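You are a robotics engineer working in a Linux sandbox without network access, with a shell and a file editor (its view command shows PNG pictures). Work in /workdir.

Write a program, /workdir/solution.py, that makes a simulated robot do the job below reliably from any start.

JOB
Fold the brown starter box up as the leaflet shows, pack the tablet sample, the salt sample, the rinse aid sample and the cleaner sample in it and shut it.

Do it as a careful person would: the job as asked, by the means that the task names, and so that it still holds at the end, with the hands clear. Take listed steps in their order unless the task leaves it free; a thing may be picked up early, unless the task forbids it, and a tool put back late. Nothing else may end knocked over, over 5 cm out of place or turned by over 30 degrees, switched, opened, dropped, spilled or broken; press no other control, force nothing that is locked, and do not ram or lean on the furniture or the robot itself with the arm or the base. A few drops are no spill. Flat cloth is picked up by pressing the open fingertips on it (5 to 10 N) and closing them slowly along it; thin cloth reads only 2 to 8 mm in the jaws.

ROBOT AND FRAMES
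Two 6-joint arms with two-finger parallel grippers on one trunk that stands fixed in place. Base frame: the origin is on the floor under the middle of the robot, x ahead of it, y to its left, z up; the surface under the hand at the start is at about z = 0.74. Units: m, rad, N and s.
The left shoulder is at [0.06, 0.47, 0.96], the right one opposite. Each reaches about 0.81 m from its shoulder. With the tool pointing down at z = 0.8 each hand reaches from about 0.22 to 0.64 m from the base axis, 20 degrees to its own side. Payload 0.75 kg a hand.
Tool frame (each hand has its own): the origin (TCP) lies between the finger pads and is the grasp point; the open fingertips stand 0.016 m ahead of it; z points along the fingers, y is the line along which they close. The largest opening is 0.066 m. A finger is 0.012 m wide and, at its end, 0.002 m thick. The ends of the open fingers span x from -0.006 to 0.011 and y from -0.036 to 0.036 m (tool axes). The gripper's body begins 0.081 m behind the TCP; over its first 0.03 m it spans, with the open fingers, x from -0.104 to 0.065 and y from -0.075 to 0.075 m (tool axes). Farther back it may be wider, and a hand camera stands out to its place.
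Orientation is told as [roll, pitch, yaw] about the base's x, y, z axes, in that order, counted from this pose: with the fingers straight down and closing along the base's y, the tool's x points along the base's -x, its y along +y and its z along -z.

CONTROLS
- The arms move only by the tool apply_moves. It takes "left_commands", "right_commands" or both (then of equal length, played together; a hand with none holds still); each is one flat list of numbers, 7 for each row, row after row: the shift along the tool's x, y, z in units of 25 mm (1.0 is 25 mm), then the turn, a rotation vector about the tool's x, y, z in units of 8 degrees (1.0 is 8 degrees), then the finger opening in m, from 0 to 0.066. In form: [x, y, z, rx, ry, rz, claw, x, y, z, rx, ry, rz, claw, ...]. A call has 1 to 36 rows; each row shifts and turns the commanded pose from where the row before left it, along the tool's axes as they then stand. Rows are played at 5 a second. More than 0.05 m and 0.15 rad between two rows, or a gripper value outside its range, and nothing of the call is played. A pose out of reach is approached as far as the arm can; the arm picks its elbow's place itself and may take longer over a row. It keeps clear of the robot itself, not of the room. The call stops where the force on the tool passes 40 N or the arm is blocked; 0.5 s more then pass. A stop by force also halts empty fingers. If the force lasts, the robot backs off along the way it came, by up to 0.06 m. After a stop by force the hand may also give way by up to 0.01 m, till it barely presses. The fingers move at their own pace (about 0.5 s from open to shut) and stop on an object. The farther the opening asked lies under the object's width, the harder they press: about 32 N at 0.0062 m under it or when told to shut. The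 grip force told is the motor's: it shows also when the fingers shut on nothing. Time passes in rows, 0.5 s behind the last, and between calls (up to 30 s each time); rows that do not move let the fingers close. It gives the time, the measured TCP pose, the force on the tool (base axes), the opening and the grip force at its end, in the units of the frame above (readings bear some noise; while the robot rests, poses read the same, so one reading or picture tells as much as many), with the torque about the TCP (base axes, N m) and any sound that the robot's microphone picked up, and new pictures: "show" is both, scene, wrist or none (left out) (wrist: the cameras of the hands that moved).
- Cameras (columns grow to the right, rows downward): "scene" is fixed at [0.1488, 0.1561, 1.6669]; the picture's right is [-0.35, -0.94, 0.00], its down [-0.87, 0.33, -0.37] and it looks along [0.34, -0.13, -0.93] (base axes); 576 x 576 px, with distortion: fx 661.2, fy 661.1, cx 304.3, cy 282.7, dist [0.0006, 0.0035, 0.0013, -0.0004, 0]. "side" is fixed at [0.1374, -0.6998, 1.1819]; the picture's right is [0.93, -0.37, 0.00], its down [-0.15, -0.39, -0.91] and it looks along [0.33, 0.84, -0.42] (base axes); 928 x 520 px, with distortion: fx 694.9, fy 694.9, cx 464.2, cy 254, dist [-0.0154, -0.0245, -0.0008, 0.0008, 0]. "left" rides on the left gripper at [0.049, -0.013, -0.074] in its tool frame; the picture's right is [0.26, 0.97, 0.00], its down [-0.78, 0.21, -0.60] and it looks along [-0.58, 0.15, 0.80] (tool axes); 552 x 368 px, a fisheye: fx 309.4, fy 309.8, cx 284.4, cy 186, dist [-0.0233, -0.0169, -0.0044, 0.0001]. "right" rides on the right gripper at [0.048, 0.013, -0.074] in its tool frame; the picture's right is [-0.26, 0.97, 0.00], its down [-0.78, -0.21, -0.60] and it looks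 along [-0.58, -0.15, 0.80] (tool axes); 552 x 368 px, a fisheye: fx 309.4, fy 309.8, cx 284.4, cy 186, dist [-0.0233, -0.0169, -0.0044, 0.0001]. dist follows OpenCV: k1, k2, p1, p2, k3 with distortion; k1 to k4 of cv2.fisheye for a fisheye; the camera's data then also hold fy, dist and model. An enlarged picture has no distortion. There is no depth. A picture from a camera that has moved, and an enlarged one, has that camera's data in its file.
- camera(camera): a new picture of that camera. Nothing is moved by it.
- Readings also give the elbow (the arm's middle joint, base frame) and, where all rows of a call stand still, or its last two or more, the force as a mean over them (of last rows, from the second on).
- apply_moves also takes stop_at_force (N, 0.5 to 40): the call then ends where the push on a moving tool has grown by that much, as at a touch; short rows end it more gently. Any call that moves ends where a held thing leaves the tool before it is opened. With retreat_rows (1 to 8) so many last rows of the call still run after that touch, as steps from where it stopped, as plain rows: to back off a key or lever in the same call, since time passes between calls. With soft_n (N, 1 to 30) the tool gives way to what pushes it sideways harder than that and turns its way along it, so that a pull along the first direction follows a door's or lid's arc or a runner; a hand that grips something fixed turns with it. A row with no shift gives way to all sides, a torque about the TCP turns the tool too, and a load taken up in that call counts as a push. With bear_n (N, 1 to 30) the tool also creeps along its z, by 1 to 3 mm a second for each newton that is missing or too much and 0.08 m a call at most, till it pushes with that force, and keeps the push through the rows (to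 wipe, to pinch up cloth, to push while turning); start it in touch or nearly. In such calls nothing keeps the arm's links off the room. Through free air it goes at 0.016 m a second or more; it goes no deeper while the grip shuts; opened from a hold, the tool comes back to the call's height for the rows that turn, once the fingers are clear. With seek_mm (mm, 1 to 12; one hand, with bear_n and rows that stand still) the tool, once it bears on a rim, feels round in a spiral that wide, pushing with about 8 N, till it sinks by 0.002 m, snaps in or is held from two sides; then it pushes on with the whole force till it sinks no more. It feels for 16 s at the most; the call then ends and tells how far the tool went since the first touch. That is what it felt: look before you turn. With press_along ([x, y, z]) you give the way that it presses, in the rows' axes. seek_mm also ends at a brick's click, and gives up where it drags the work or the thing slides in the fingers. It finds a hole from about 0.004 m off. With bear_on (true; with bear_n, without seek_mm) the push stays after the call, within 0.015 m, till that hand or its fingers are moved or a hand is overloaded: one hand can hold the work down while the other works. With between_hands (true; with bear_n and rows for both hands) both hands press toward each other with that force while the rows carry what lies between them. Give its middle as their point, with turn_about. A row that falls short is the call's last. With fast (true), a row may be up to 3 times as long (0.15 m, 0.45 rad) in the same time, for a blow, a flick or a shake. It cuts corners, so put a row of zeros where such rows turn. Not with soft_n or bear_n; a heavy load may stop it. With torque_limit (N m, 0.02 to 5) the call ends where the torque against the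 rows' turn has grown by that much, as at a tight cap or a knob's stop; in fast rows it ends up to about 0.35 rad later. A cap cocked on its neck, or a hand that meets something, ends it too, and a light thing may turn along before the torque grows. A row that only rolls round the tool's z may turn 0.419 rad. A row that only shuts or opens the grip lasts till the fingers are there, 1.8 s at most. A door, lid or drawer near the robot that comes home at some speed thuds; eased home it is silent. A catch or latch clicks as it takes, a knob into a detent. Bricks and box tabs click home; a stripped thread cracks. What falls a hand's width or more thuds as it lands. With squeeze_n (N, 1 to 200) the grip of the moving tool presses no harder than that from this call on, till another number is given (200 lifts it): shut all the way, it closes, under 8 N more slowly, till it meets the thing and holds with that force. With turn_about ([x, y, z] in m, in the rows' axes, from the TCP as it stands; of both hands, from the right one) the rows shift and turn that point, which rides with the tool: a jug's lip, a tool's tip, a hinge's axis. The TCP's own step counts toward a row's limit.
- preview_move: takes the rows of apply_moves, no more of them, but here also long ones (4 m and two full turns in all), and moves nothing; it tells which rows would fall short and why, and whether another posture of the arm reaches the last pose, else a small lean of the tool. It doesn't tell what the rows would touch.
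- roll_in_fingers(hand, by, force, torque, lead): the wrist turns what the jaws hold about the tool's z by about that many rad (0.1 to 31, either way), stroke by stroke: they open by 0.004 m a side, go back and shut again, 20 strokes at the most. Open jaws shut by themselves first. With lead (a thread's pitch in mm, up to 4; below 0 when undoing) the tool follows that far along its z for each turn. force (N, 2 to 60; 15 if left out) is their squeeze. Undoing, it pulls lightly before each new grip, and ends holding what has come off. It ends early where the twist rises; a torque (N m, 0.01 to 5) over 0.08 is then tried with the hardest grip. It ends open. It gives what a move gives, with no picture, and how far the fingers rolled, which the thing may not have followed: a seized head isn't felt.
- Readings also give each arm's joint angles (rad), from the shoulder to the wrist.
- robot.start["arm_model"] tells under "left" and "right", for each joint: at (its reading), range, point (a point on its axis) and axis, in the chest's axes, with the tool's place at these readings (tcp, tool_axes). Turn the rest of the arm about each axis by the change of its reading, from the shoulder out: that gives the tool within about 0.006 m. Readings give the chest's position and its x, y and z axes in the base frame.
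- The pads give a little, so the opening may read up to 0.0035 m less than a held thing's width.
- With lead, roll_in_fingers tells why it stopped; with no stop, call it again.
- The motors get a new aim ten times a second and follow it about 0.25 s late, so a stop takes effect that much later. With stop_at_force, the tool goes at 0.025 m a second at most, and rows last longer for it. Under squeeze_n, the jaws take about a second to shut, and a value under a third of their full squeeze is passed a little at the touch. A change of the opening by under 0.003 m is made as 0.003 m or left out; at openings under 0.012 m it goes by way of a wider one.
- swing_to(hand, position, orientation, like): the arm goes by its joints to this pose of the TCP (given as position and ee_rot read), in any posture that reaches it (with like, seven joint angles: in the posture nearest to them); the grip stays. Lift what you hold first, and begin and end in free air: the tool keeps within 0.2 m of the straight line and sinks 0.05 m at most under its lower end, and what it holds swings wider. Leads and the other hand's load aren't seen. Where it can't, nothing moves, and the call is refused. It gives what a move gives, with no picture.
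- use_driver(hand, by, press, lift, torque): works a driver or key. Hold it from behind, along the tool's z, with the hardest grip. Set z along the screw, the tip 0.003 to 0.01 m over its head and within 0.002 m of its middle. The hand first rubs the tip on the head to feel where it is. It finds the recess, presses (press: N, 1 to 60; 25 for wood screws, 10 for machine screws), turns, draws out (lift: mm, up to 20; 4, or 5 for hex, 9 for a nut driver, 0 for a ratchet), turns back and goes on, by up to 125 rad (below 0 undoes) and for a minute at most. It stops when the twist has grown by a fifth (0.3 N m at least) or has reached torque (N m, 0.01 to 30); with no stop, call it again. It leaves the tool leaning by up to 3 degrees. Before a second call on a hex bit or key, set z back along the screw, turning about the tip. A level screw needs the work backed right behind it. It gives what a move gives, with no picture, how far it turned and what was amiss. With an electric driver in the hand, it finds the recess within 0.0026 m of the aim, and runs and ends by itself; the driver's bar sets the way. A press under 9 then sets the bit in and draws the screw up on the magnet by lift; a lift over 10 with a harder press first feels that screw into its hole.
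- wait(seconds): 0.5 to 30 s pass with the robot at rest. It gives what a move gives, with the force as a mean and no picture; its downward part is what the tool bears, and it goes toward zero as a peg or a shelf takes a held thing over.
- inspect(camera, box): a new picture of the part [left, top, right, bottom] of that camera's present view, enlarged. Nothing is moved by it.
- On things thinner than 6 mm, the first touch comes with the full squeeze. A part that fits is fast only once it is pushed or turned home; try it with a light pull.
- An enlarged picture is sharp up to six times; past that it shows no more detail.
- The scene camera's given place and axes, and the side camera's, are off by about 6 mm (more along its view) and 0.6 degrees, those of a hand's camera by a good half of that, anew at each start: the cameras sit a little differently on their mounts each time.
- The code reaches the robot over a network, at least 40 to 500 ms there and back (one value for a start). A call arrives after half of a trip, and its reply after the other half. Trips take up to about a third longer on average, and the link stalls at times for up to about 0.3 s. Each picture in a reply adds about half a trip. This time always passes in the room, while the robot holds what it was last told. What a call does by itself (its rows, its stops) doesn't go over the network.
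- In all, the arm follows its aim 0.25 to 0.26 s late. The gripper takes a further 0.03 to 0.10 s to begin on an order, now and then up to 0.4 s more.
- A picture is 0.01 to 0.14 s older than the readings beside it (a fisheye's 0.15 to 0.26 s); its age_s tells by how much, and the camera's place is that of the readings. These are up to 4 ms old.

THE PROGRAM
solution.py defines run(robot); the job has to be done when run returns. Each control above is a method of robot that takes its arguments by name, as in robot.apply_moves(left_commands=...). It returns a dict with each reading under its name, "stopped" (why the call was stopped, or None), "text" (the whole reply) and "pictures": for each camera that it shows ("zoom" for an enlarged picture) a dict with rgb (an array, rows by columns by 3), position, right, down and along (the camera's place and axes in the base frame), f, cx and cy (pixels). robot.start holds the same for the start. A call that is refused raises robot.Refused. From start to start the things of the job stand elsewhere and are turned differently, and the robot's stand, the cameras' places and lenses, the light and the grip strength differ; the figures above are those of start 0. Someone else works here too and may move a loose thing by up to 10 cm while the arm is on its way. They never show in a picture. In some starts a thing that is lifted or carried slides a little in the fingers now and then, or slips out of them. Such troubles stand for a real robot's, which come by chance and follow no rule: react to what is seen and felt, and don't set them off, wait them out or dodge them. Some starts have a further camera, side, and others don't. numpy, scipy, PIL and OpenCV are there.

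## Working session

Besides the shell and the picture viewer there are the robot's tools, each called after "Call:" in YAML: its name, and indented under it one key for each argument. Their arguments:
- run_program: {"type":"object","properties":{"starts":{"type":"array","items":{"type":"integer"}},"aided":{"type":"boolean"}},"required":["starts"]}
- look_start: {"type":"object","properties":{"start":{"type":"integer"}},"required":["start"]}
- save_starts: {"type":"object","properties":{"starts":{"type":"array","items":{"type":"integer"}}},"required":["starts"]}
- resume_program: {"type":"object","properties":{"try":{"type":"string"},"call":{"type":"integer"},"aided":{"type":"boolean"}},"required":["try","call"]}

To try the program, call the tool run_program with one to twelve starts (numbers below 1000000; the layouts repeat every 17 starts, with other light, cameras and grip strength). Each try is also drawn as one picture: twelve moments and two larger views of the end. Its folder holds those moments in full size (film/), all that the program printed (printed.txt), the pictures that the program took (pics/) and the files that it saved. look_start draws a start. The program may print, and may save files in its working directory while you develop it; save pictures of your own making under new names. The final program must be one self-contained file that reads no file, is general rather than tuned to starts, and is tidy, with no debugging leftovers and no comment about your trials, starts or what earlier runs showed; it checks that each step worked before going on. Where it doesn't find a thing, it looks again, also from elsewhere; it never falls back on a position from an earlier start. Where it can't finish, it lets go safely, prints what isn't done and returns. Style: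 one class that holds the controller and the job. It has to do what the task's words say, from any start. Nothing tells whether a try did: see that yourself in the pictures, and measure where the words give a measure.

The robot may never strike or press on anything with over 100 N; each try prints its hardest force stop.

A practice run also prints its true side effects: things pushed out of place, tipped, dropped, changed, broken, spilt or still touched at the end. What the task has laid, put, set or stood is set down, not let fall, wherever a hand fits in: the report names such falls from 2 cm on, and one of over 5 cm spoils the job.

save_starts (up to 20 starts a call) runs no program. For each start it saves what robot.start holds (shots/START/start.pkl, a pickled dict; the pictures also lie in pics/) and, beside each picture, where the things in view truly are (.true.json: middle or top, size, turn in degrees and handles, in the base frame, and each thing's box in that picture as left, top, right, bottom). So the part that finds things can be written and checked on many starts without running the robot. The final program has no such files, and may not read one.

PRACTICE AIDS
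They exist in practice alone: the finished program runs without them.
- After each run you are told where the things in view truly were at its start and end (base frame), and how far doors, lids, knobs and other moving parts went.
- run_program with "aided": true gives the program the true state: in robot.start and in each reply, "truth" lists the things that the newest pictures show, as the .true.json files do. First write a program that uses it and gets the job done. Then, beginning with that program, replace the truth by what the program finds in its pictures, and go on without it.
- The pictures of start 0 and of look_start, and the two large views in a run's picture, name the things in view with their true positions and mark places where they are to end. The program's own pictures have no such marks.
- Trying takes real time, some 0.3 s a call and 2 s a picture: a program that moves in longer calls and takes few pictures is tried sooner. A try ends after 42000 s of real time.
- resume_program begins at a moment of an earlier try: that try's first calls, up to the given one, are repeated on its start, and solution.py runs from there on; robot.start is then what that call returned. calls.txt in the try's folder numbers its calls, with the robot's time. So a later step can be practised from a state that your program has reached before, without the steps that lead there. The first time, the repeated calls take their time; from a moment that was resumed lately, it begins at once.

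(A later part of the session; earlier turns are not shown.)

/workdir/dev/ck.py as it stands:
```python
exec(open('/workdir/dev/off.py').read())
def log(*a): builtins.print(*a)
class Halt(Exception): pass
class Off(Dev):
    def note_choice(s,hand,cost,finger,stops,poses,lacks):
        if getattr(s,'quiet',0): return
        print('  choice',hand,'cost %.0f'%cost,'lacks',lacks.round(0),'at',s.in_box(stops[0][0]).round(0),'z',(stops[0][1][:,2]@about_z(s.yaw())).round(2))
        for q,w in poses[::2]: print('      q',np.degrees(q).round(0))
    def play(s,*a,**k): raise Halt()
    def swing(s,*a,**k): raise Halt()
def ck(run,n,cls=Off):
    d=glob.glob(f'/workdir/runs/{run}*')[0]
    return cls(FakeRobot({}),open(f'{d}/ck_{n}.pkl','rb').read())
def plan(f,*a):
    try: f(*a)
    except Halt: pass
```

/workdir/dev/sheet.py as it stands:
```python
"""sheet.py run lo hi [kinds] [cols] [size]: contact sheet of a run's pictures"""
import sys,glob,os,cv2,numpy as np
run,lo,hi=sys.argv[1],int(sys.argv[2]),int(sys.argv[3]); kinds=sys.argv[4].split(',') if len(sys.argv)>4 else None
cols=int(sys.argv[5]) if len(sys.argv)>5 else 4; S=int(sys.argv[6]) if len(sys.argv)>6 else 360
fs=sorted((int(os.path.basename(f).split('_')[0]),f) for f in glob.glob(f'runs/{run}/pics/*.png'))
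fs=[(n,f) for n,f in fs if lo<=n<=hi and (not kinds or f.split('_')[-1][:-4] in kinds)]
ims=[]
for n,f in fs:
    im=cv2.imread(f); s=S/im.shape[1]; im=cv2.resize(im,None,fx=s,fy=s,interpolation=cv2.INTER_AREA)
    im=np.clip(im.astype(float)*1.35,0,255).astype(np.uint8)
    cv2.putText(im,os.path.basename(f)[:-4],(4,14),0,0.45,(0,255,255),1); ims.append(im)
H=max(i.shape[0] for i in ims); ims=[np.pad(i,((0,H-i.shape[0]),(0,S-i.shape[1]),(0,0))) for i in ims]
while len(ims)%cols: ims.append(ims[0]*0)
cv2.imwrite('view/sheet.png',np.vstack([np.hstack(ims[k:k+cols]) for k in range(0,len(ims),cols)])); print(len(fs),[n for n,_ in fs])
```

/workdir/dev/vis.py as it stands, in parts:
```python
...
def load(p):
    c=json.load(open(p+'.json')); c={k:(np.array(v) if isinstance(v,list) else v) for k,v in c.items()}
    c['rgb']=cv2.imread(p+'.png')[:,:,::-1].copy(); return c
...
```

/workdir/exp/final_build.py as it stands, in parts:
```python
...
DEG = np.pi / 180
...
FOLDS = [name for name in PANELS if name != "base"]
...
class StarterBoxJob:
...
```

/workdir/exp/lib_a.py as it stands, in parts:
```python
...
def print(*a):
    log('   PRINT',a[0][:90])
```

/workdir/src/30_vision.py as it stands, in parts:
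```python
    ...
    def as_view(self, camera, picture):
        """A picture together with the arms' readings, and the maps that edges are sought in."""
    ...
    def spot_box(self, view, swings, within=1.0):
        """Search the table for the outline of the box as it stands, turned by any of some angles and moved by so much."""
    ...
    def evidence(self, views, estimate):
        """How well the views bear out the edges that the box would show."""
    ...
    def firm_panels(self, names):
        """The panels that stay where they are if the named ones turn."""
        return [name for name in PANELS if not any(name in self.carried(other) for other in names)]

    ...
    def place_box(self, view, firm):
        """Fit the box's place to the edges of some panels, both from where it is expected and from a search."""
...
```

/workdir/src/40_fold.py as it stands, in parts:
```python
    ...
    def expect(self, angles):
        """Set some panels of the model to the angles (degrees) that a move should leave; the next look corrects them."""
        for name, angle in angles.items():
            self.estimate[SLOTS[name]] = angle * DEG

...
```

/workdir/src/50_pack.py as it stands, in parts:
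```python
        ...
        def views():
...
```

Call:
resume_program:
  try: "118_start1012"
  call: 1102
  aided: true

```text
start 1012: the program ran to its end; ended at 2599 s after 318 calls; force stops 1, the hardest at 44 N; side effects: none; picture: runs/122_start1012/film.png
truly, at the start (base frame, m): brown starter box middle [0.445, 0.059, 0.741], turned 27.0 degrees; tablet sample middle [0.657, 0.218, 0.749], turned 3.0 degrees; brown starter box inside top [0.444, 0.061, 0.743], turned 27.0 degrees; salt sample middle [0.657, 0.123, 0.749], turned 34.0 degrees; rinse aid sample middle [0.592, -0.12, 0.749], turned -135.0 degrees; cleaner sample middle [0.677, -0.156, 0.749], turned -76.0 degrees; brown starter box left lid wing middle [0.268, 0.179, 0.741], turned to 0.0 degrees (shut 90.0, open 0.0); brown starter box lid middle [0.362, 0.223, 0.741], turned to -0.0 degrees (shut 90.0, open 0.0); brown starter box left back ear middle [0.301, 0.092, 0.741], turned to 0.0 degrees (shut 90.0, open 0.0); brown starter box back wall middle [0.402, 0.144, 0.741], turned to -0.0 degrees (shut 90.0, open 0.0); brown starter box lid flap middle [0.325, 0.299, 0.741], turned to 0.0 degrees (shut 90.0, open 0.0); brown starter box left side middle [0.343, 0.008, 0.741], turned to 0.0 degrees (shut 90.0, open 0.0); brown starter box right lid wing middle [0.454, 0.272, 0.741], turned to 0.0 degrees (shut 90.0, open 0.0); brass hose adapter middle [0.408, 0.362, 0.759], turned -90.0 degrees; brown starter box right back ear middle [0.504, 0.194, 0.741], turned to 0.0 degrees (shut 90.0, open 0.0); brown starter box right side middle [0.547, 0.111, 0.741], turned to 0.0 degrees (shut 90.0, open 0.0)
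truly, at the end (base frame, m): brown starter box middle [0.393, -0.075, 0.741], turned 3.0 degrees; tablet sample middle [0.363, -0.101, 0.752], turned -86.0 degrees; brown starter box inside top [0.393, -0.073, 0.743], turned 3.0 degrees; salt sample middle [0.43, -0.097, 0.752], turned -87.0 degrees; rinse aid sample middle [0.347, -0.054, 0.752], turned 5.0 degrees; cleaner sample middle [0.423, -0.048, 0.752], turned -176.0 degrees; yellow strainer middle [0.398, 0.425, 0.75], turned -90.0 degrees; brass hose adapter middle [0.408, 0.362, 0.759], turned -90.0 degrees; green flow restrictor middle [0.403, 0.48, 0.746], turned -90.0 degrees; bamboo tray middle [0.473, -0.413, 0.751], turned -90.0 degrees; orange coil middle [0.496, 0.461, 0.755], turned -95.0 degrees; blue coil middle [0.496, 0.379, 0.755], turned -83.0 degrees; inlet valve body middle [0.502, 0.59, 0.765], turned -90.0 degrees; brown starter box wall top middle [0.397, -0.143, 0.787], turned to 84.7 degrees (shut 90.0, open 0.0); black yoke middle [0.583, 0.42, 0.75], turned -86.0 degrees; brown starter box front wall middle [0.398, -0.146, 0.764], turned to 89.4 degrees (shut 90.0, open 0.0)
truly, parts that move: brown starter box left lid wing turns from 90 (shut) to 0 (open) degrees: 0 at the start, 0 to 97 on the way, 93.3 at the end; brown starter box lid turns from 90 (shut) to 0 (open) degrees: -0 at the start, -0 to 93.2 on the way, 56.3 at the end; brown starter box left back ear turns from 90 (shut) to 0 (open) degrees: 0 at the start, 0 to 123.4 on the way, 88.3 at the end; brown starter box back wall turns from 90 (shut) to 0 (open) degrees: -0 at the start, -0 to 91 on the way, 52.4 at the end; brown starter box lid flap turns from 90 (shut) to 0 (open) degrees: 0 at the start, 0 to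 115.1 on the way, 66.4 at the end; brown starter box left side turns from 90 (shut) to 0 (open) degrees: 0 at the start, 0 to 91.7 on the way, 91.7 at the end; brown starter box right lid wing turns from 90 (shut) to 0 (open) degrees: 0 at the start, 0 to 103.3 on the way, 102.2 at the end; brown starter box right back ear turns from 90 (shut) to 0 (open) degrees: 0 at the start, 0 to 118.4 on the way, 86.9 at the end
EXC
```

```bash
cd /workdir && cut -c1-260 runs/122_start1012/log.txt
```

```text
   TEXT call 1216 left hand out of reach, : row 5 (row 5: the arm would meet the other arm; short by 0.011 m and 0.0 rad)
39 c1233 t2143 ? |  => back14 lid23    
  choice left cost 1 lacks [0. 0. 0. 0.] at [-85. 149.  57.] z [-0.11 -0.02 -0.99] q [-55.  32.  92.  -7.  58.  32.]
  choice right cost 23 lacks [0. 0. 0. 0.] at [30. -6. 24.] z [-0.03  0.64 -0.77] q [  37.   42.   94.   62.   38. -105.]
     [-85. 141.  67.] lag [ 0. -2.  1.] x [ 0.2 -0.3  0.6] w2 F [-7 10 -2] q [-56  33  89  -5  62  29] {'lid': 15, 'back': 25}
     [-85. 132.  75.] lag [-0. -2.  1.] x [ 0.3 -0.7  0.9] w2 F [-7 12 -1] q [-58  34  84  -4  66  27] {'lid': 15, 'back': 32}
     [-85. 122.  83.] lag [-0. -1.  1.] x [ 0.3 -0.9  1.4] w2 F [-8 14 -1] q [-59  36  80  -2  70  24] {'lid': 18, 'back': 38}
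     [-85. 111.  89.] lag [-1. -1.  1.] x [ 0.3 -1.1  1.6] w2 F [-8 15 -3] q [-60  38  75  -1  74  22] {'lid': 19, 'back': 44}
     [-85. 100.  94.] lag [-1. -1.  1.] x [ 0.2 -1.   1.7] w2 F [-9 17 -3] q [-61  41  69   1  79  20] {'lid': 21, 'back': 50}
     [-85.  87.  97.] lag [-1. -2.  0.] x [ 0.4 -1.3  1.4] w2 F [-9 19 -5] q [-62  44  62   2  83  18] {'lid': 20, 'back': 57}
     [-85.  75.  98.] lag [-1. -2. -1.] x [ 0.5 -1.8  0.8] w2 F [-10  21  -3] q [-64  48  55   3  88  17] {'lid': 18, 'back': 66}
     [-85.  87.  97.] lag [-1. -0.  3.] x [-0.2  0.2  1. ] w2 F [ 12 -21  -4] q [-62  44  62   2  83  18] {'lid': 30, 'back': 51}
     [-85. 100.  94.] lag [-0. -1.  2.] x [-0.1  0.1  1. ] w2 F [ 12 -20  -5] q [-61  41  69   1  79  20] {'lid': 28, 'back': 45}
40 c1287 t2232 raise_back | r23 held lid18 back66 held lid27 back45 => back31 flap56    
     [  0. 185. 107.] other [ -0. 200.  91.] lag [ 0. -0.  0.] F [-7  4  4] {'lid': 25, 'wing+': 102, 'wing-': 94} [0.386, -0.059, 0.741]
     [ -0. 168. 119.] other [ -1. 180. 105.] lag [ 1.  1. -1.] F [-2  1 -7] {'lid': 29, 'wing+': 102, 'wing-': 94} [0.386, -0.059, 0.741]
     [ -0. 153. 129.] other [  0. 166. 114.] lag [-0.  0. -1.] F [-1  2 -6] {'lid': 30, 'wing+': 102, 'wing-': 94} [0.386, -0.059, 0.741]
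     [ -0. 137. 137.] other [  0. 151. 120.] lag [-0. -0.  2.] F [-8  6  3] {'lid': 32, 'wing+': 102, 'wing-': 94} [0.386, -0.059, 0.741]
     [ -0.  94. 140.] other [  1. 114. 119.] lag [-2. -1. -1.] F [-7  8  2] {'lid': 40, 'wing+': 102, 'wing-': 94} [0.386, -0.059, 0.741]
     [  0.  60. 128.] other [ -2. 100.  89.] lag [ 2.  1. -1.] F [-8  9  4] {'lid': 47, 'wing+': 102, 'wing-': 94, 'back': 64, 'rear-': 87} [0.386, -0.059, 0.741]
     [  0.  50. 107.] other [-1. 90. 70.] lag [ 1.  1. -3.] F [-7  8  5] {'lid': 55, 'back': 67, 'wing+': 102, 'wing-': 94, 'rear+': 88} [0.386, -0.059, 0.741]
     [ 0. 43. 92.] other [-1. 83. 54.] lag [ 0.  1. -1.] F [-7  8  6] {'lid': 59, 'back': 73, 'rear+': 88, 'rear-': 88, 'wing+': 102} [0.386, -0.059, 0.741]
     [ 0. 38. 81.] other [ 0. 73. 51.] lag [-0.  4. -9.] F [-7  9 14] {'lid': 55, 'back': 81, 'rear+': 89, 'rear-': 89, 'wing+': 102} [0.386, -0.059, 0.741]
     [ 0. 33. 75.] other [ 0. 65. 51.] lag [ -0.   7. -16.] F [-11  12  19] {'lid': 53, 'back': 91, 'rear+': 90, 'rear-': 90, 'wing+': 102} [0.386, -0.059, 0.741]
     [-0. 29. 70.] other [ 1. 63. 50.] lag [ -1.   5. -20.] F [-14  16  24] {'lid': 63, 'back': 91, 'rear+': 94, 'rear-': 94, 'wing+': 102} [0.387, -0.06, 0.741]
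     [-0. 29. 70.] other [ 1. 63. 50.] lag [ -1.   5. -20.] F [-14  18  24] {'lid': 63, 'back': 91, 'rear+': 97, 'rear-': 97, 'wing+': 102} [0.387, -0.06, 0.741]
   STOP call 1351 stopped (left hand): the force on the tool passed its limit at 44 N (the re
   PRINT shutting the lid: stopped (left hand): the force on the tool passed its limit at 44 N (the
41 c1369 t2362 shut_lid | top top84 inner95 flap53 lid62 back91 rear+99 rear-99 top flap53 lid62 back91 rear+99 rear-99 top84 wing-92 inner95 held back90 lid90 => back59 lid45 flap84 rear+88 wing+93 rear-89 wing-90 @375,40,3 d[-11, 95, 1] a0.75/0.59 ERR back+6
     [  0.  60. 143.] other [ -1.  75. 126.] lag [ 0. -1.  2.] F [-7  5  3] {'lid': 56, 'wing+': 102, 'wing-': 91} [0.376, 0.035, 0.741]
     [  0.  83. 151.] other [ -1.  95. 137.] lag [ 1.  2. -2.] F [ 9 -7 -6] {'lid': 56, 'wing+': 102, 'wing-': 91} [0.376, 0.035, 0.741]
     [  0. 110. 146.] other [ -0. 123. 132.] lag [ 0.  2. -2.] F [ 9 -7 -7] {'lid': 56, 'wing+': 102, 'wing-': 91} [0.376, 0.035, 0.741]
     [ -0. 137. 137.] other [ -1. 150. 123.] lag [ 1.  1. -2.] F [10 -5 -6] {'lid': 56, 'wing+': 102, 'wing-': 91} [0.376, 0.035, 0.741]
     [ -0.  94. 140.] other [  0. 115. 116.] lag [-0. -1.  2.] F [-8  6  3] {'lid': 56, 'wing+': 102, 'wing-': 91} [0.376, 0.035, 0.741]
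     [ -0.  60. 128.] other [ -1. 101.  88.] lag [ 0. -0.  0.] F [-8  7  3] {'lid': 57, 'wing+': 102, 'wing-': 91, 'back': 56, 'rear+': 87} [0.376, 0.035, 0.741]
     [ -0.  50. 107.] other [-0. 90. 70.] lag [ 0.  1. -3.] F [-7  7  6] {'lid': 64, 'back': 59, 'wing+': 102, 'wing-': 91, 'rear+': 89} [0.376, 0.035, 0.741]
     [ 0. 43. 92.] other [ 6. 83. 63.] lag [ -6.   1. -12.] F [-11  15  18] {'lid': 64, 'back': 62, 'wing+': 102, 'rear+': 98, 'wing-': 90} [0.379, 0.028, 0.741]
     [ 0. 38. 81.] other [ 8. 76. 57.] lag [ -8.   3. -18.] F [-11  14  23] {'lid': 63, 'back': 64, 'wing+': 102, 'rear+': 105, 'rear-': 106, 'wing-': 87} [0.381, 0.023, 0.741]
     [-0. 33. 75.] other [ 6. 73. 44.] lag [ -6.   0. -11.] F [-8 12 17] {'lid': 62, 'back': 66, 'rear+': 107, 'rear-': 111, 'wing+': 102} [0.381, 0.012, 0.741]
     [-0. 29. 70.] other [ 7. 69. 42.] lag [ -7.   1. -14.] F [-10  13  20] {'lid': 61, 'back': 69, 'rear+': 114, 'rear-': 119, 'wing+': 102} [0.382, 0.01, 0.741]
     [-0. 29. 70.] other [ 7. 67. 42.] lag [ -7.   3. -14.] F [-7  9 17] {'lid': 60, 'back': 70, 'rear+': 117, 'rear-': 122, 'wing+': 102} [0.382, 0.01, 0.741]
   STOP call 1435 stopped in row 9 (right hand): the held thing left the tool; the commanded 
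42 c1468 t2506 shut_lid | top top85 inner94 lid60 back71 flap66 rear+118 rear-123 wing+102 top flap66 lid59 back73 rear+118 rear-122 wing+102 wing-86 top85 inner94 held lid61 back75 => back98 lid92 @522,-356,0 d[147, -397, -3] a0.75/0.40 ERR back+46 lid+35 [12
42 c1502 t2554  |  => back91 lid89 @522,-356,0 d[147, -397, -3] a0.75/0.36 ERR back+38 lid+33 [129, -285, -3]
42 c1531 t2599  |  => back96 lid93 @522,-356,0 d[147, -397, -3] a0.75/0.42 ERR back+43 lid+37 [130, -285, -3]
UNFINISHED
```

```bash
cd /workdir && cat dev/fb.py; echo ------; cat dev/fball.py; echo -----; cat dev/off.py; sed -n 296,324p src/30_vision.py; ls runs/122_start1012/pics | grep png | tail -30 | tr '\n' ' '
```

```text
exec(open('/workdir/dev/off.py').read())
import functools
@functools.lru_cache(2)
def raw(run): return pickle.load(open(glob.glob(f'/workdir/runs/{run}*')[0]+'/views.pkl','rb'))
Dev.note_fit=lambda s:setattr(s,'fitted',s.estimate.copy())
J=fresh(0)
def case(run,k):
    D=raw(run); c=D['checks'][k]; j=J; j.mount=D['mount']; j.scene_camera=D['scene_camera']; j.estimate=c['before'].copy(); j.samples=dict(c.get('samples',{})); V=[]
    for i in c['views']:
        v=D['views'][i]; w=StarterBoxJob.as_view(j,v['camera'],v); w.update(v); V.append(w)
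    return j,V,c
@functools.lru_cache(50)
def shades(run):
    D=raw(run); j=J; j.mount=D['mount']; j.scene_camera=D['scene_camera']; j.estimate=np.zeros(len(SPREAD)); v=D['views'][0]; w=StarterBoxJob.as_view(j,'scene',v); w.update(v); j.shades=None; j.spot_box(w,[0]); return j.shades
def solve(run,k,change=None):
    sh=shades(run); j,V,c=case(run,k); j.shades=sh
    if change: change(j,c)
    names=c['names']; op=c['op']
    if 'est' in c: op=''
    if op=='pry' or op=='fold_over front' or op[:4]=='tilt': names=[n for n in names if 'ear' not in n and n!='inner']
    if op=='raise_back': names=['back','lid']
    if op=='shut_lid': names=['back','lid']
    c['names']=names; firm=j.firm_panels(names)
    j.agree=j.place_box(V[0],firm); j.agree2=j.fit_folds(V,names); return j,V,c
def report(j,c):
    d=j.estimate-c['truth']; d[32]=wrap(d[32])
    return '%-16s a%.2f/%.2f %s '%(c['op'],j.agree,j.agree2,(d[30:33]*[1e3,1e3,57.3]).round(1))+' '.join('%s %.0f:%+.0f'%(n,c['truth'][SLOTS[n]][0]/DEG,d[SLOTS[n]][0]/DEG) for n in FOLDS if abs(d[SLOTS[n]][0])>2.5*DEG)
def show(j,v,name,est=None,half=(110,80),scale=2):
    e0=j.estimate; im=cv2.resize(np.ascontiguousarray(v['rgb'][:,:,::-1]),None,fx=scale,fy=scale,interpolation=cv2.INTER_CUBIC)
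    est=j.fitted if est is None else est; rows,kinds,w,px,n,off=j.visible_edges(v,est)
    for p,k in zip(px+n*off[:,None],kinds): cv2.circle(im,(int((p[0]+.5)*scale),int((p[1]+.5)*scale)),1,[(0,255,0),(255,0,255),(255,255,0)][k],-1)
    sh,ax=j.panel_frames(est)[name]; u,t=j.project(v,sh+ax@j.grids[name].mean(0),est).astype(int); H,W=v['light'].shape; a,b=half; u=np.clip(u,a,W-a); t=np.clip(t,b,H-b)
    return im[(t-b)*scale:(t+b)*scale,(u-a)*scale:(u+a)*scale]
------
exec(open('/workdir/dev/fb.py').read())
import time,multiprocessing as mp
cv2.setNumThreads(1)
ops=sys.argv[1].split(',') if len(sys.argv)>1 else ['']
def one(r):
    out=[]
    for k,c in enumerate(raw(r)['checks']):
        if any(c['op'].startswith(o) for o in ops):
            j,V,c=solve(r,k); out.append(dict(run=r,k=k,op=c['op'],est=j.estimate.copy(),truth=c['truth'],before=c['before'],line=report(j,c),names=c['names']))
    return out
runs=[r.split('/')[-1] for r in sorted(glob.glob('/workdir/runs/104_*')+glob.glob('/workdir/runs/094_*'))]
with mp.Pool(2) as p: R=sum(p.map(one,runs,1),[])
pickle.dump(R,open('/tmp/R.pkl','wb'))
-----
import glob,pickle,sys
OFFLINE=True
exec(''.join(open(f).read() for f in sorted(glob.glob('/workdir/src/[1-8]*.py')))+open('/workdir/dev/devlib.py').read())
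class FakeRobot:
    Refused=Exception
    def __init__(s,start): s.start=start
def fresh(start): return Dev(FakeRobot(pickle.load(open(f'/workdir/shots/{start}/start.pkl','rb'))))
def loadrun(run):
    d=glob.glob(f'/workdir/runs/{run}*')[0]; D=pickle.load(open(d+'/views.pkl','rb')); j=fresh(0); j.mount=D['mount']; j.scene_camera=D['scene_camera']; j.estimate=D['estimate']; V=[]
    for v in D['views']:
        w=StarterBoxJob.as_view(j,v['camera'],v); w.update(v); V.append(w)
    return j,V
def grid(ims,cols,out='/workdir/view/a.png',scale=1):
    h=max(i.shape[0] for i in ims); w=max(i.shape[1] for i in ims); M=np.zeros((-(-len(ims)//cols)*h,cols*w,3),np.uint8)
    for k,i in enumerate(ims): M[k//cols*h:k//cols*h+i.shape[0],k%cols*w:k%cols*w+i.shape[1]]=i
    cv2.imwrite(out,cv2.resize(M,None,fx=scale,fy=scale,interpolation=cv2.INTER_AREA))

    @staticmethod
    def agreement(matches):
        """The share of the model's visible edge points that the pictures bear out."""
        total = sum(match["weights"].sum() for match in matches)
        return sum(match["weights"] @ match["good"] for match in matches) / max(20, total)

    def table_map(self, view, image, height, cell, x_range=(0.12, 0.86), y_range=(-0.55, 0.55)):
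        """An image redrawn as a map of the level at that height above the table: rows along x, columns along y."""
        x, y = np.meshgrid(np.arange(*x_range, cell), np.arange(*y_range, cell), indexing="ij")
        pixels = self.project(view, np.stack([x, y, np.full_like(x, TABLE + height)], -1))
        inside = ((pixels > 0) & (pixels < np.array(image.shape[1::-1]) - 1)).all(-1)
        return self.sample(image, pixels), inside, x, y

    def spot_box(self, view, swings, within=1.0):
        """Search the table for the outline of the box as it stands, turned by any of some angles and moved by so much."""
        cell, area = 0.004, ((0.0, 0.86), (-0.7, 0.7))
        brown, inside, x, y = self.table_map(view, view["brown"], 0.0, cell, *area)
        inside &= self.table_map(view, self.hidden_by_arms(view), 0.0, cell, *area)[0] == 0
        if self.shades is None:
            self.shades = np.percentile(brown[inside & (x > 0.3) & (x < 0.65) & (np.abs(y) < 0.22)], (15, 85))
        card = np.clip((brown - self.shades.mean()) / np.ptp(self.shades) * 4, -1, 1) * (inside & (x > 0.22))
        eye, trial, best = self.camera_pose(view)[0], self.estimate.copy(), (-np.inf,)
        for yaw in self.yaw() + np.array(swings) * DEG:
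            trial[SLOTS["box"]][2] = yaw
            centre, shape = trial[SLOTS["box"]][:2] + about_z(yaw)[:2, 1] * 0.059, np.zeros((131, 131), np.uint8)
            for corners in self.panel_corners(trial):
                corners = eye[:2] + (corners - eye)[:, :2] * (TABLE - eye[2]) / (corners - eye)[:, 2:]
                cv2.fillPoly(shape, [np.round(((corners - centre) / cell + 65)[:, ::-1] * 8).astype(np.int32)], 1, shift=3)
1444_zoom.png 1445_zoom.png 1448_left.png 1450_zoom.png 1451_zoom.png 1452_zoom.png 1453_zoom.png 1454_zoom.png 1455_zoom.png 1456_zoom.png 1459_left.png 1464_right.png 1467_zoom.png 1468_zoom.png 1469_zoom.png 1470_zoom.png 1471_zoom.png 1472_zoom.png 1473_zoom.png 1474_zoom.png 1475_scene.png 1476_zoom.png 1477_zoom.png 1478_zoom.png 1479_zoom.png 1482_left.png 1484_zoom.png 1485_zoom.png 1488_left.png 1493_right.png 
```

```bash
cd /workdir && ls runs/122_start1012/pics | grep png | tr '\n' ' ' | cut -c600-; python3 dev/sheet.py 122_start1012 1395 1480 zoom,scene 6 250
```

```text
m.png 1293_zoom.png 1295_zoom.png 1296_zoom.png 1298_zoom.png 1300_zoom.png 1311_zoom.png 1321_zoom.png 1322_zoom.png 1325_left.png 1330_right.png 1345_zoom.png 1346_zoom.png 1348_zoom.png 1349_zoom.png 1351_zoom.png 1352_zoom.png 1354_zoom.png 1355_zoom.png 1357_zoom.png 1358_zoom.png 1360_zoom.png 1361_zoom.png 1363_zoom.png 1364_zoom.png 1366_zoom.png 1367_zoom.png 1369_zoom.png 1370_zoom.png 1372_zoom.png 1373_zoom.png 1375_zoom.png 1376_zoom.png 1378_zoom.png 1379_zoom.png 1381_zoom.png 1384_zoom.png 1395_zoom.png 1402_zoom.png 1403_zoom.png 1404_zoom.png 1405_zoom.png 1406_zoom.png 1407_zoom.png 1408_zoom.png 1409_zoom.png 1410_scene.png 1411_zoom.png 1412_zoom.png 1413_zoom.png 1414_zoom.png 1418_left.png 1420_zoom.png 1421_zoom.png 1424_left.png 1430_right.png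 1433_zoom.png 1434_zoom.png 1435_zoom.png 1436_zoom.png 1437_zoom.png 1438_zoom.png 1439_zoom.png 1440_zoom.png 1441_scene.png 1442_zoom.png 1443_zoom.png 1444_zoom.png 1445_zoom.png 1448_left.png 1450_zoom.png 1451_zoom.png 1452_zoom.png 1453_zoom.png 1454_zoom.png 1455_zoom.png 1456_zoom.png 1459_left.png 1464_right.png 1467_zoom.png 1468_zoom.png 1469_zoom.png 1470_zoom.png 1471_zoom.png 1472_zoom.png 1473_zoom.png 1474_zoom.png 1475_scene.png 1476_zoom.png 1477_zoom.png 1478_zoom.png 1479_zoom.png 1482_left.png 1484_zoom.png 1485_zoom.png 1488_left.png 1493_right.png 
49 [1395, 1402, 1403, 1404, 1405, 1406, 1407, 1408, 1409, 1410, 1411, 1412, 1413, 1414, 1420, 1421, 1433, 1434, 1435, 1436, 1437, 1438, 1439, 1440, 1441, 1442, 1443, 1444, 1445, 1450, 1451, 1452, 1453, 1454, 1455, 1456, 1467, 1468, 1469, 1470, 1471, 1472, 1473, 1474, 1475, 1476, 1477, 1478, 1479]
```

View /workdir/view/sheet.png

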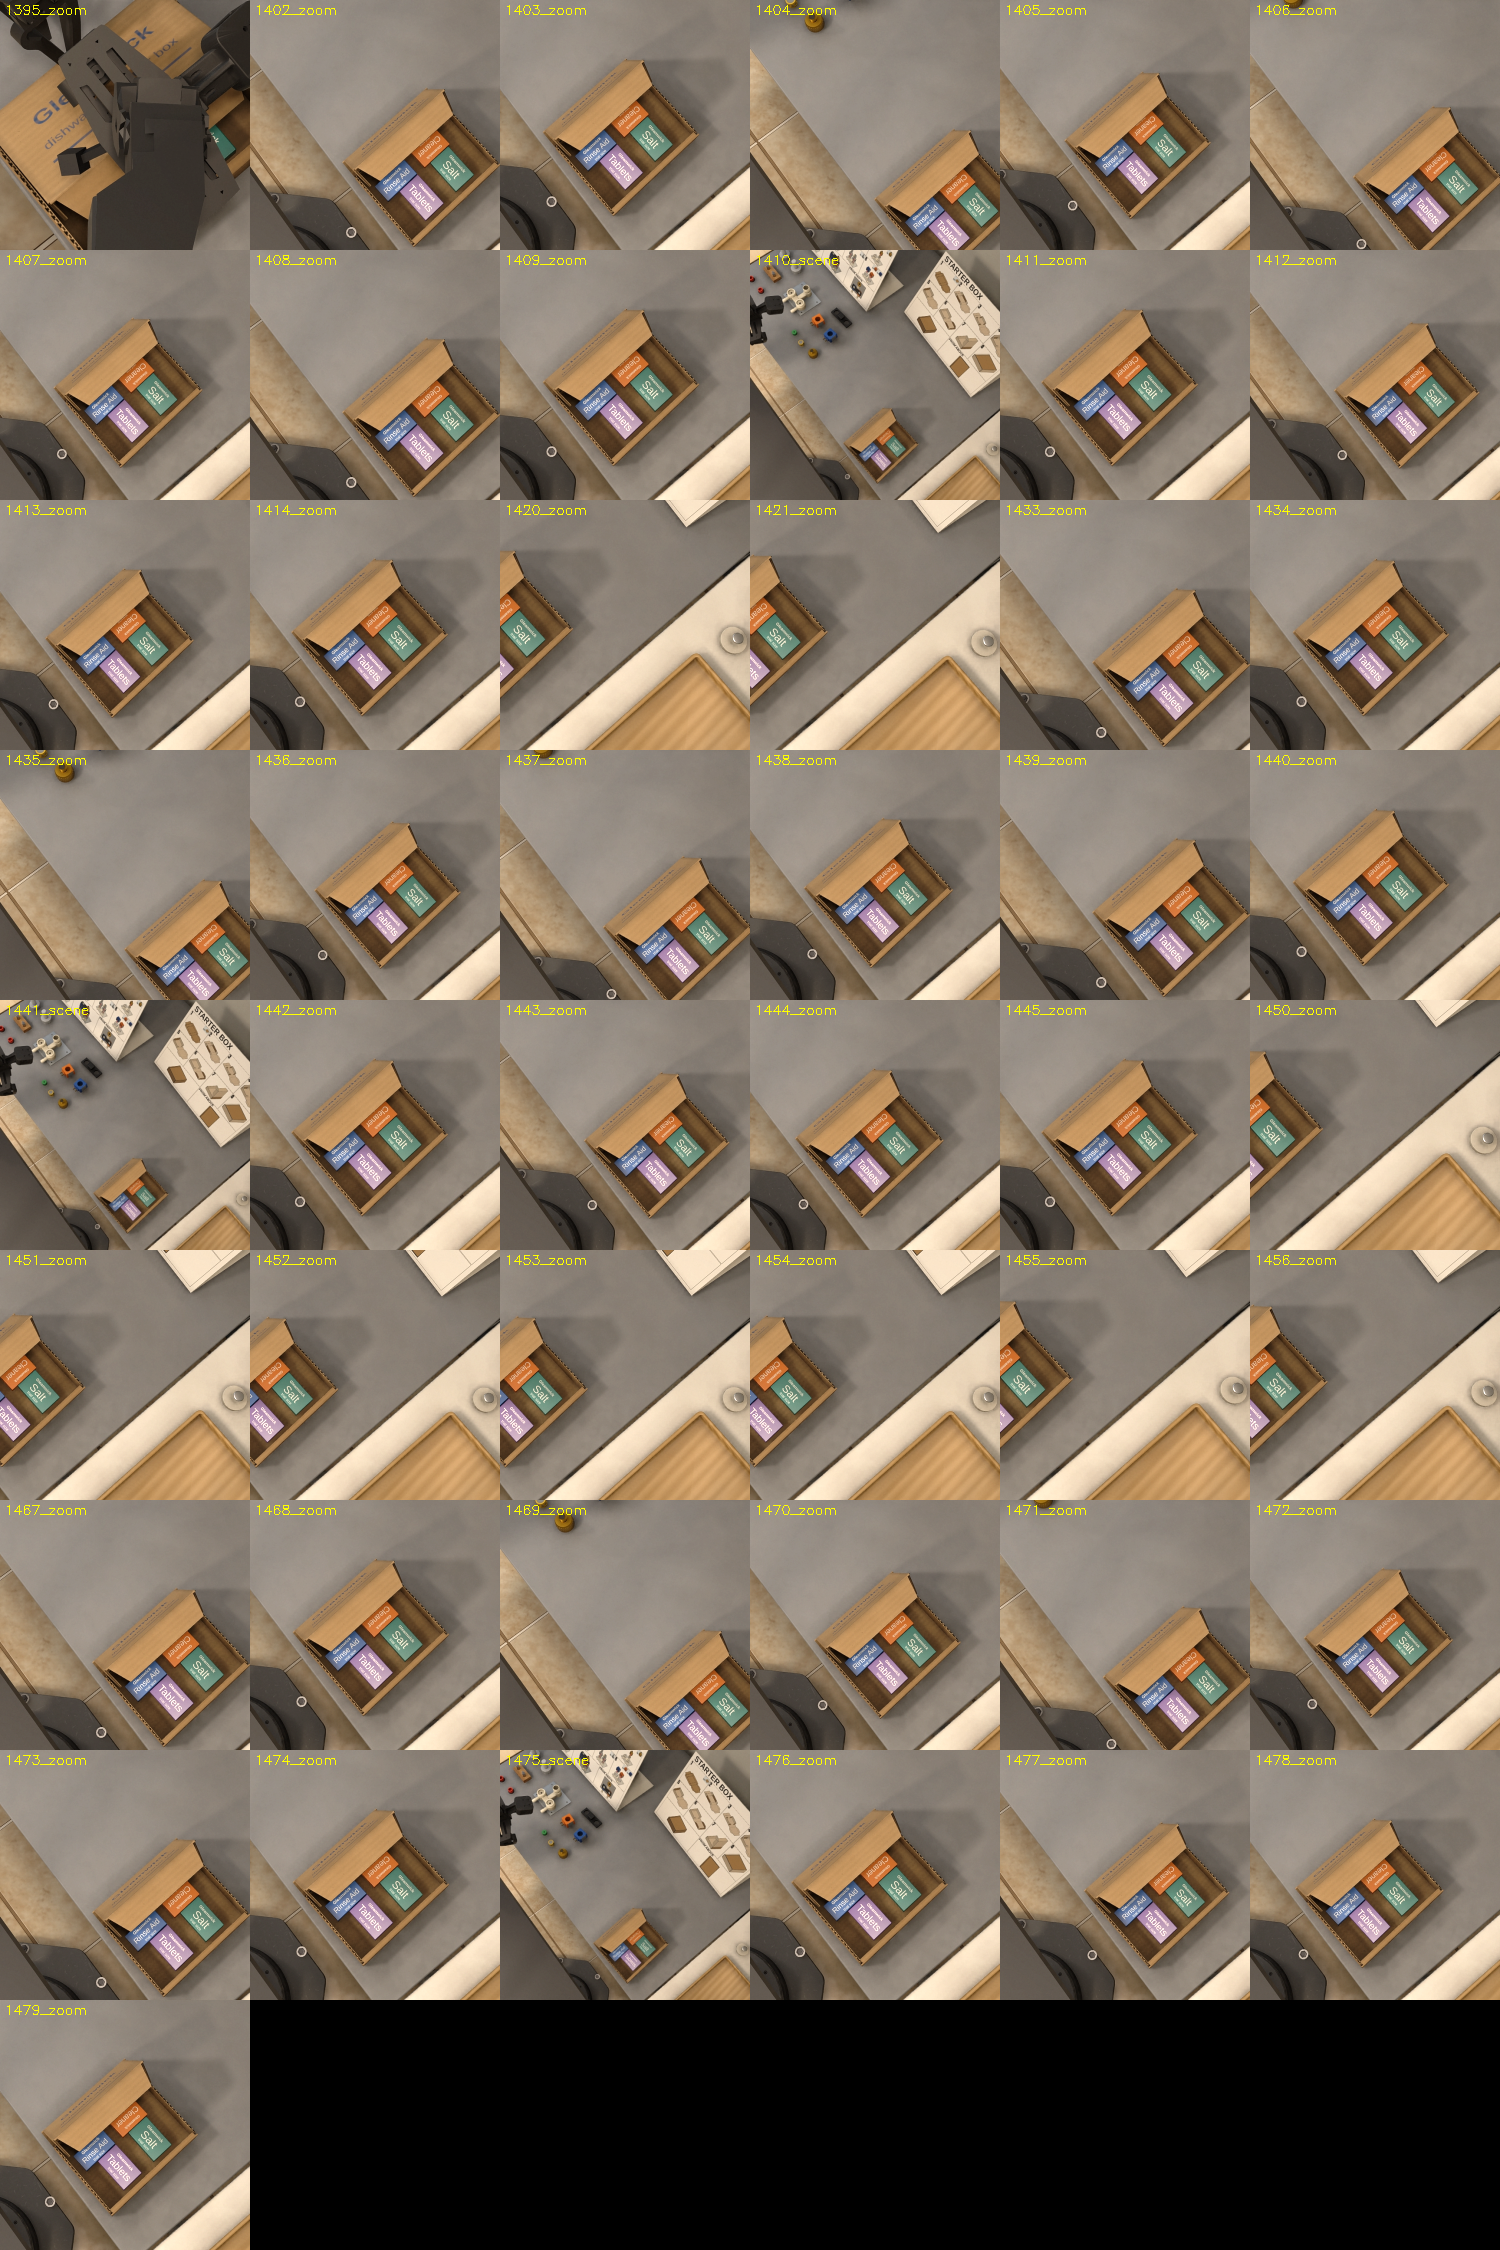

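```bash
cd /workdir && export OMP_NUM_THREADS=1 OPENBLAS_NUM_THREADS=1 && cat > dev/t_lost.py <<'E'
exec(open('/workdir/dev/ck.py').read())
j=ck('122_start1012',41); D=pickle.load(open('/workdir/runs/122_start1012/views.pkl','rb')); c=D['checks'][-1]
V=[]
for v in D['views']:
    if v['n']>1436 and v['n']<1460 and v['camera']=='scene':
        w=StarterBoxJob.as_view(j,v['camera'],v); w.update(v); V.append(w)
print([(v['n'],v['rgb'].shape) for v in V]); print(c['before'][30:33],(c['before'][33:]/DEG).round(),FOLDS); print(c['truth'][30:33],(c['truth'][33:]/DEG).round())
firm=j.firm_panels(['back','lid'])
for v in V[1],V[7]:
  for sh in({},{"back": 10, "lid": 14},{"back": 50, "lid": 35},{"back": 52, "lid": 55},{"back": 52, "lid": 55,'flap':64}):
    j.estimate=c['before'].copy(); j.expect(sh); j.spot_box(v,range(-36,37,3),.15); p=j.estimate[30:33].copy()
    a=j.place_box(v,firm); q=j.estimate[30:33].copy(); b=j.place_box(v,firm)
    print(v['n'],sh,'spot',((p-c['truth'][30:33])*[1e3,1e3,57]).round(),'a%.2f'%a,((q-c['truth'][30:33])*[1e3,1e3,57]).round(),'a%.2f'%b,((j.estimate[30:33]-c['truth'][30:33])*[1e3,1e3,57]).round(),'ev %.0f'%j.evidence([v],j.estimate))
  j.estimate=c['truth'].copy(); print('truth',j.place_box(v,firm),j.evidence([v],j.estimate))
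E
python3 dev/t_lost.py; sed -n 1,24p src/35_things.py; sed -n 47,70p src/30_vision.py
```

```text
[(1438, (576, 576, 3)), (1439, (576, 576, 3)), (1440, (576, 576, 3)), (1441, (576, 576, 3)), (1442, (576, 576, 3)), (1443, (576, 576, 3)), (1444, (576, 576, 3)), (1445, (576, 576, 3)), (1446, (576, 576, 3)), (1447, (576, 576, 3)), (1448, (576, 576, 3)), (1449, (576, 576, 3)), (1450, (576, 576, 3)), (1456, (576, 576, 3)), (1457, (576, 576, 3))]
[0.37 0.04 0.05] [88. 79. 98. 88. 92. 86. 90. 89. 89. 92. 89. 90. 89. 92.] ['front', 'top', 'inner', 'back', 'lid', 'flap', 'side+', 'ear+', 'rear+', 'wing+', 'side-', 'ear-', 'rear-', 'wing-']
[ 0.39 -0.07  0.05] [ 89.  85.  94.  52.  56.  66.  90.  89.  87. 102.  92.  90.  88.  93.]
1439 {} spot [ 3.  0. -0.] a0.56 [1. 2. 0.] a0.56 [1. 2. 0.] ev 47
1439 {'back': 10, 'lid': 14} spot [ 3.  0. -0.] a0.50 [1. 2. 0.] a0.50 [1. 2. 0.] ev 14
1439 {'back': 50, 'lid': 35} spot [ 3.  0. -0.] a0.49 [1. 2. 0.] a0.49 [1. 2. 0.] ev 29
1439 {'back': 52, 'lid': 55} spot [ 3. -4. -0.] a0.58 [1. 2. 0.] a0.58 [1. 2. 0.] ev 73
1439 {'back': 52, 'lid': 55, 'flap': 64} spot [ 3. -4. -0.] a0.58 [1. 2. 0.] a0.59 [1. 2. 0.] ev 68
truth 0.8655998419928517 121.61912759391834
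1445 {} spot [ 3.  0. -0.] a0.55 [1. 2. 0.] a0.55 [1. 2. 0.] ev 47
1445 {'back': 10, 'lid': 14} spot [ 3.  0. -0.] a0.49 [1. 2. 0.] a0.49 [1. 2. 0.] ev 14
1445 {'back': 50, 'lid': 35} spot [ 3.  0. -0.] a0.48 [1. 2. 0.] a0.48 [1. 2. 0.] ev 29
1445 {'back': 52, 'lid': 55} spot [ 3. -4. -0.] a0.57 [1. 2. 0.] a0.57 [1. 2. 0.] ev 72
1445 {'back': 52, 'lid': 55, 'flap': 64} spot [ 3. -4. -0.] a0.58 [1. 2. 0.] a0.58 [1. 2. 0.] ev 68
truth 0.8627272014726344 121.86232169075423

    # ------------------------------------------------------------------ the samples and whatever else stands about

    @staticmethod
    def tints(view):
        """The log of red and of blue over green, counted from the grey of the room, and the brightness."""
        colour = cv2.GaussianBlur(np.asarray(view["rgb"], np.float32), (0, 0), 0.8) + 4
        tint, bright = np.log(colour[..., ::2] / colour[..., 1:2]), colour.mean(-1)
        grey = (bright > 45) & (bright < 220) & (np.linalg.norm(tint - [0.02, -0.08], axis=-1) < 0.16)
        return (tint - np.median(np.vstack([tint[grey], [(0.02, -0.08)] * 500]), 0)).astype(np.float32), bright

    def on_level(self, view, pixel, height):
        """The point at a height above the table that a pixel shows."""
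        eye, axes = self.camera_pose(view)
        ray = np.array([0.0, 0.0, 1.0])
        for _ in range(25):
            ray = unit(ray + np.r_[(pixel - self.lens(view, ray)) / view["f"] * 0.8, 0] * ray[2])
        ray = axes @ ray
        return eye + ray * (TABLE + height - eye[2]) / min(ray[2], -0.05)

    def floor_at(self, point):
        x, y, _ = self.in_box(np.r_[point[:2], TABLE])
        return CARD * MM * (abs(x) < 91 and -71 < y < 250)

    def as_view(self, camera, picture):
        """A picture together with the arms' readings, and the maps that edges are sought in."""
        view = dict(picture, camera=camera)
        view["joints"] = {hand: self.read_joints(hand) for hand in HANDS}
        view["widths"] = {hand: self.reply[hand + "_width"] for hand in HANDS}
        colour = cv2.GaussianBlur(np.asarray(picture["rgb"], np.float32), (0, 0), 0.7)
        view["brown"] = (colour[..., 0] - colour[..., 2]) / (colour.sum(-1) + 60)
        view["light"] = np.log(colour.mean(-1) + 12)
        lines = cv2.morphologyEx(view["light"], cv2.MORPH_BLACKHAT, np.ones((7, 7), np.uint8))
        view["dark"] = cv2.GaussianBlur(lines, (0, 0), 1)
        return view

    def look(self, camera, point=None, size=None):
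        """A new view; of the scene camera, with a point, enlarged to the square of that size around it."""
        if point is None:
            return self.as_view(camera, self.robot.camera(camera=camera)["pictures"][camera])
        whole = dict(self.scene_camera, camera="scene")
        height, width = whole["rgb"].shape[:2]
        u, v = self.project(whole, np.asarray(point))
        half = min(size / 2 * whole["f"] / np.linalg.norm(point - whole["position"]), min(width, height) / 2)
        u, v = np.clip(u, half, width - half), np.clip(v, half, height - half)
        box = [int(u - half), int(v - half), int(u + half), int(v + half)]
        return self.as_view("scene", self.robot.inspect(camera="scene", box=box)["pictures"]["zoom"])
```

```bash
cd /workdir && export OMP_NUM_THREADS=1 OPENBLAS_NUM_THREADS=1 && sed -n 171,296p src/30_vision.py
```

```text
    def visible_edges(self, view, estimate=None):
        """The rim points that a view should show, each with how it should look there.

        Tells their rows, kinds and weights, their pixels and normals, and how far out along these the edge lies."""
        owner, flat, outward, cut = self.rims
        eye, camera = self.camera_pose(view, estimate)
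        shifts, axes = self.stacked_frames(estimate)
        spots = shifts[owner] + np.einsum("nij,nj->ni", axes[owner], flat)
        out, face = np.einsum("nij,nj->ni", axes[owner], outward), axes[owner, :, 2]
        distance, ray, along = np.linalg.norm(spots - eye, axis=1), unit(spots - eye), np.cross(face, out)
        across = unit(np.cross(ray, along))
        across *= np.where((across * out).sum(1) < 0, -1, 1)[:, None]
        half = np.abs((across * face).sum(1)) * CARD / 2
        beyond = np.vstack([spots + across * (half[:, None] + margin) * MM for margin in (0.15, 2.5)])
        hit, depth = self.cast(eye, unit(beyond - eye), shifts, axes)
        own, gap = np.split(depth, 2) - distance
        local = (spots - eye) @ camera
        pixels, normals, scale, length = self.image_normals(view, local, along @ camera, across @ camera)
        seen = (np.minimum(own, gap) > -0.006) & (local[:, 2] > 0.02) & (self.sample(view["hidden"], pixels[None])[0] == 0)
        mine, theirs = (side * -np.sign((side * ray).sum(1))[:, None] for side in (face, axes[hit[len(owner):], :, 2]))
        backed, bent = np.isfinite(gap), (mine * theirs).sum(1) < 0.82
        seen &= backed | np.isinf(own)
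        band = cut & (-(out * ray).sum(1) * CARD * scale > 1.2) & (backed & (gap > 0.006) | (np.abs(outward[:, 0]) > 0.4))
        valley = backed & bent & ~cut & (np.abs(gap) < 0.008) & ((theirs * out).sum(1) < 0)
        rows = [np.flatnonzero(seen & test) for test in (~backed, band | valley, backed & bent & ~band & ~valley)]
        kinds, rows = np.repeat([OUTLINE, DARK_LINE, SHADING], [len(part) for part in rows]), np.concatenate(rows)
        weights = np.minimum(1, length[rows]) * TRUST[kinds] * np.where((backed & ~cut)[rows], 0.4, 1)
        return rows, kinds, weights, pixels[rows], normals[rows], (half * scale)[rows] * (kinds != DARK_LINE)

    def edge_strength(self, view, kinds, pixels, normals):
        """How much the picture looks like an edge of each kind at rows of pixels; about 1 for a plain one."""
        def at(image, offset):
            return self.sample(view[image], pixels + normals[:, None] * offset)

        return np.choose(kinds[:, None], [(at("brown", -1.5) - at("brown", 1.5)) / 0.06,
                                          (at("dark", 0) - (at("dark", -3) + at("dark", 3)) / 2) / 0.06,
                                          np.abs(at("light", -1.5) - at("light", 1.5)) / 0.2])

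    def seek_edges(self, view, kinds, pixels, normals, reach):
        """Along each normal, the strongest edge of its kind within reach; tells where, and whether there is one."""
        steps = np.arange(-reach - 1, reach + 1.1, 0.5)
        line = pixels[:, None] + normals[:, None] * steps[:, None]
        strength = cv2.GaussianBlur(self.edge_strength(view, kinds, line, normals), (5, 1), 1.0)
        strength[self.sample(view["hidden"], line) > 0] = 0
        peak = np.zeros(strength.shape, bool)
        peak[:, 1:-1] = (strength[:, 1:-1] >= strength[:, :-2]) & (strength[:, 1:-1] > strength[:, 2:])
        best = np.argmax(strength * peak / (1 + (steps / reach) ** 2), 1).clip(1, len(steps) - 2)
        a, b, c = (strength[np.arange(len(best)), best + k] for k in (-1, 0, 1))
        offset = steps[best] + 0.25 * np.clip((a - c) / np.minimum(a + c - 2 * b, -1e-9), -1, 1)
        return pixels + normals * offset[:, None], b > 0.35

    def match_card(self, view, reach, panels):
        """Pair the visible edges of some panels with edges in the picture; if they may be far off, the outline alone."""
        edges = self.visible_edges(view)
        chosen = np.isin(np.array(list(PANELS))[self.rims[0][edges[0]]], panels) & ((edges[1] == OUTLINE) | (reach < 5))
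        if not chosen.any():
            return None
        rows, kinds, weights, pixels, normals, offsets = (column[chosen] for column in edges)
        targets, found = self.seek_edges(view, kinds, pixels + normals * offsets[:, None], normals, reach)
        owner, flat = self.rims[0][rows], self.rims[1][rows]

        def misses(estimate):
            shifts, axes = self.stacked_frames(estimate)
            spots = shifts[owner] + np.einsum("nij,nj->ni", axes[owner], flat)
            return ((self.project(view, spots, estimate) - targets) * normals).sum(1) + offsets

        return dict(misses=misses, found=found, weights=weights, view=view, targets=targets, kinds=kinds, rows=rows)

    def match_fingers(self, view, reach):
        """Pair the outlines of a hand's own fingertips with the picture: this ties its camera to them."""
        hand = view["camera"]
        points, along = [], []
        for side in (-1, 1):
            for a, b in np.array(FINGER_OUTLINE) * MM:
                for share in np.linspace(0.15, 0.9, 6):
                    points.append((a + (b - a) * share + [0, view["widths"][hand] / 2, 0]) * [1, side, 1])
                    along.append(unit(b - a) * [1, side, 1])
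        points, along = np.array(points), np.array(along)
        place, axes = self.wrist_mount(hand, self.estimate)
        inside = np.array([1.0, 36.5, 5.0]) * MM * np.c_[np.ones(36), np.sign(points[:, 1]), np.ones(36)]
        pixels, normals, _, _ = self.image_normals(view, (points - place) @ axes, along @ axes, (points - inside) @ axes)
        shadow = dict(view, brown=view["light"] * -0.17, hidden=view["hidden"] * 0)
        targets, found = self.seek_edges(shadow, np.full(36, OUTLINE), pixels, normals, min(reach, 25))

        def misses(estimate):
            place, axes = self.wrist_mount(hand, estimate)
            return ((self.lens(view, (points - place) @ axes) - targets) * normals).sum(1)

        return dict(misses=misses, found=found, weights=np.full(36, 0.4), view=view, targets=targets)

    def refine(self, views, free, reaches, prior=None, spread=None, panels=tuple(PANELS), fingers=False):
        """Move the free unknowns till the model's edges lie on those in the views; returns the last pairing."""
        index = np.arange(len(SPREAD))
        columns = np.concatenate([index[SLOTS[name]] for name in free])
        prior = self.estimate.copy() if prior is None else prior
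        spread = SPREAD if spread is None else spread
        matches = []
        for reach in reaches:
            for view in views:
                view["hidden"] = self.hidden_by_arms(view)
            matches = [self.match_card(view, reach, panels) for view in views]
            if fingers:
                matches += [self.match_fingers(view, reach) for view in views if view["camera"] in free[:2]
                            and view["camera"] != "scene"]
            matches = [match for match in matches if match and match["found"].any()]
            scale = max(0.7, reach / 6)
            for match in matches:
                base = match["misses"](self.estimate)
                idle = np.concatenate([index[SLOTS[name]] for name in ("left", "right", "scene")
                                       if name != match["view"]["camera"]])
                match["slope"] = np.stack([base * 0 if column in idle else
                                           (match["misses"](self.estimate + 1e-5 * (index == column)) - base) / 1e-5
                                           for column in columns], 1)
            for _ in range(4):
                normal = np.diag(spread[columns] ** -2.0)
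                pull = (self.estimate - prior)[columns] * spread[columns] ** -2.0
                for match in matches:
                    misses = match["misses"](self.estimate)
                    weights = match["weights"] * match["found"] / (1 + (misses / scale) ** 2) / (3 * scale) ** 2
                    normal += match["slope"].T @ (match["slope"] * weights[:, None])
                    pull += match["slope"].T @ (weights * misses)
                self.estimate[columns] -= np.linalg.solve(normal, pull)
        for match in matches:
            match["good"] = match["found"] & (np.abs(match["misses"](self.estimate)) < 1.5)
        return matches
```

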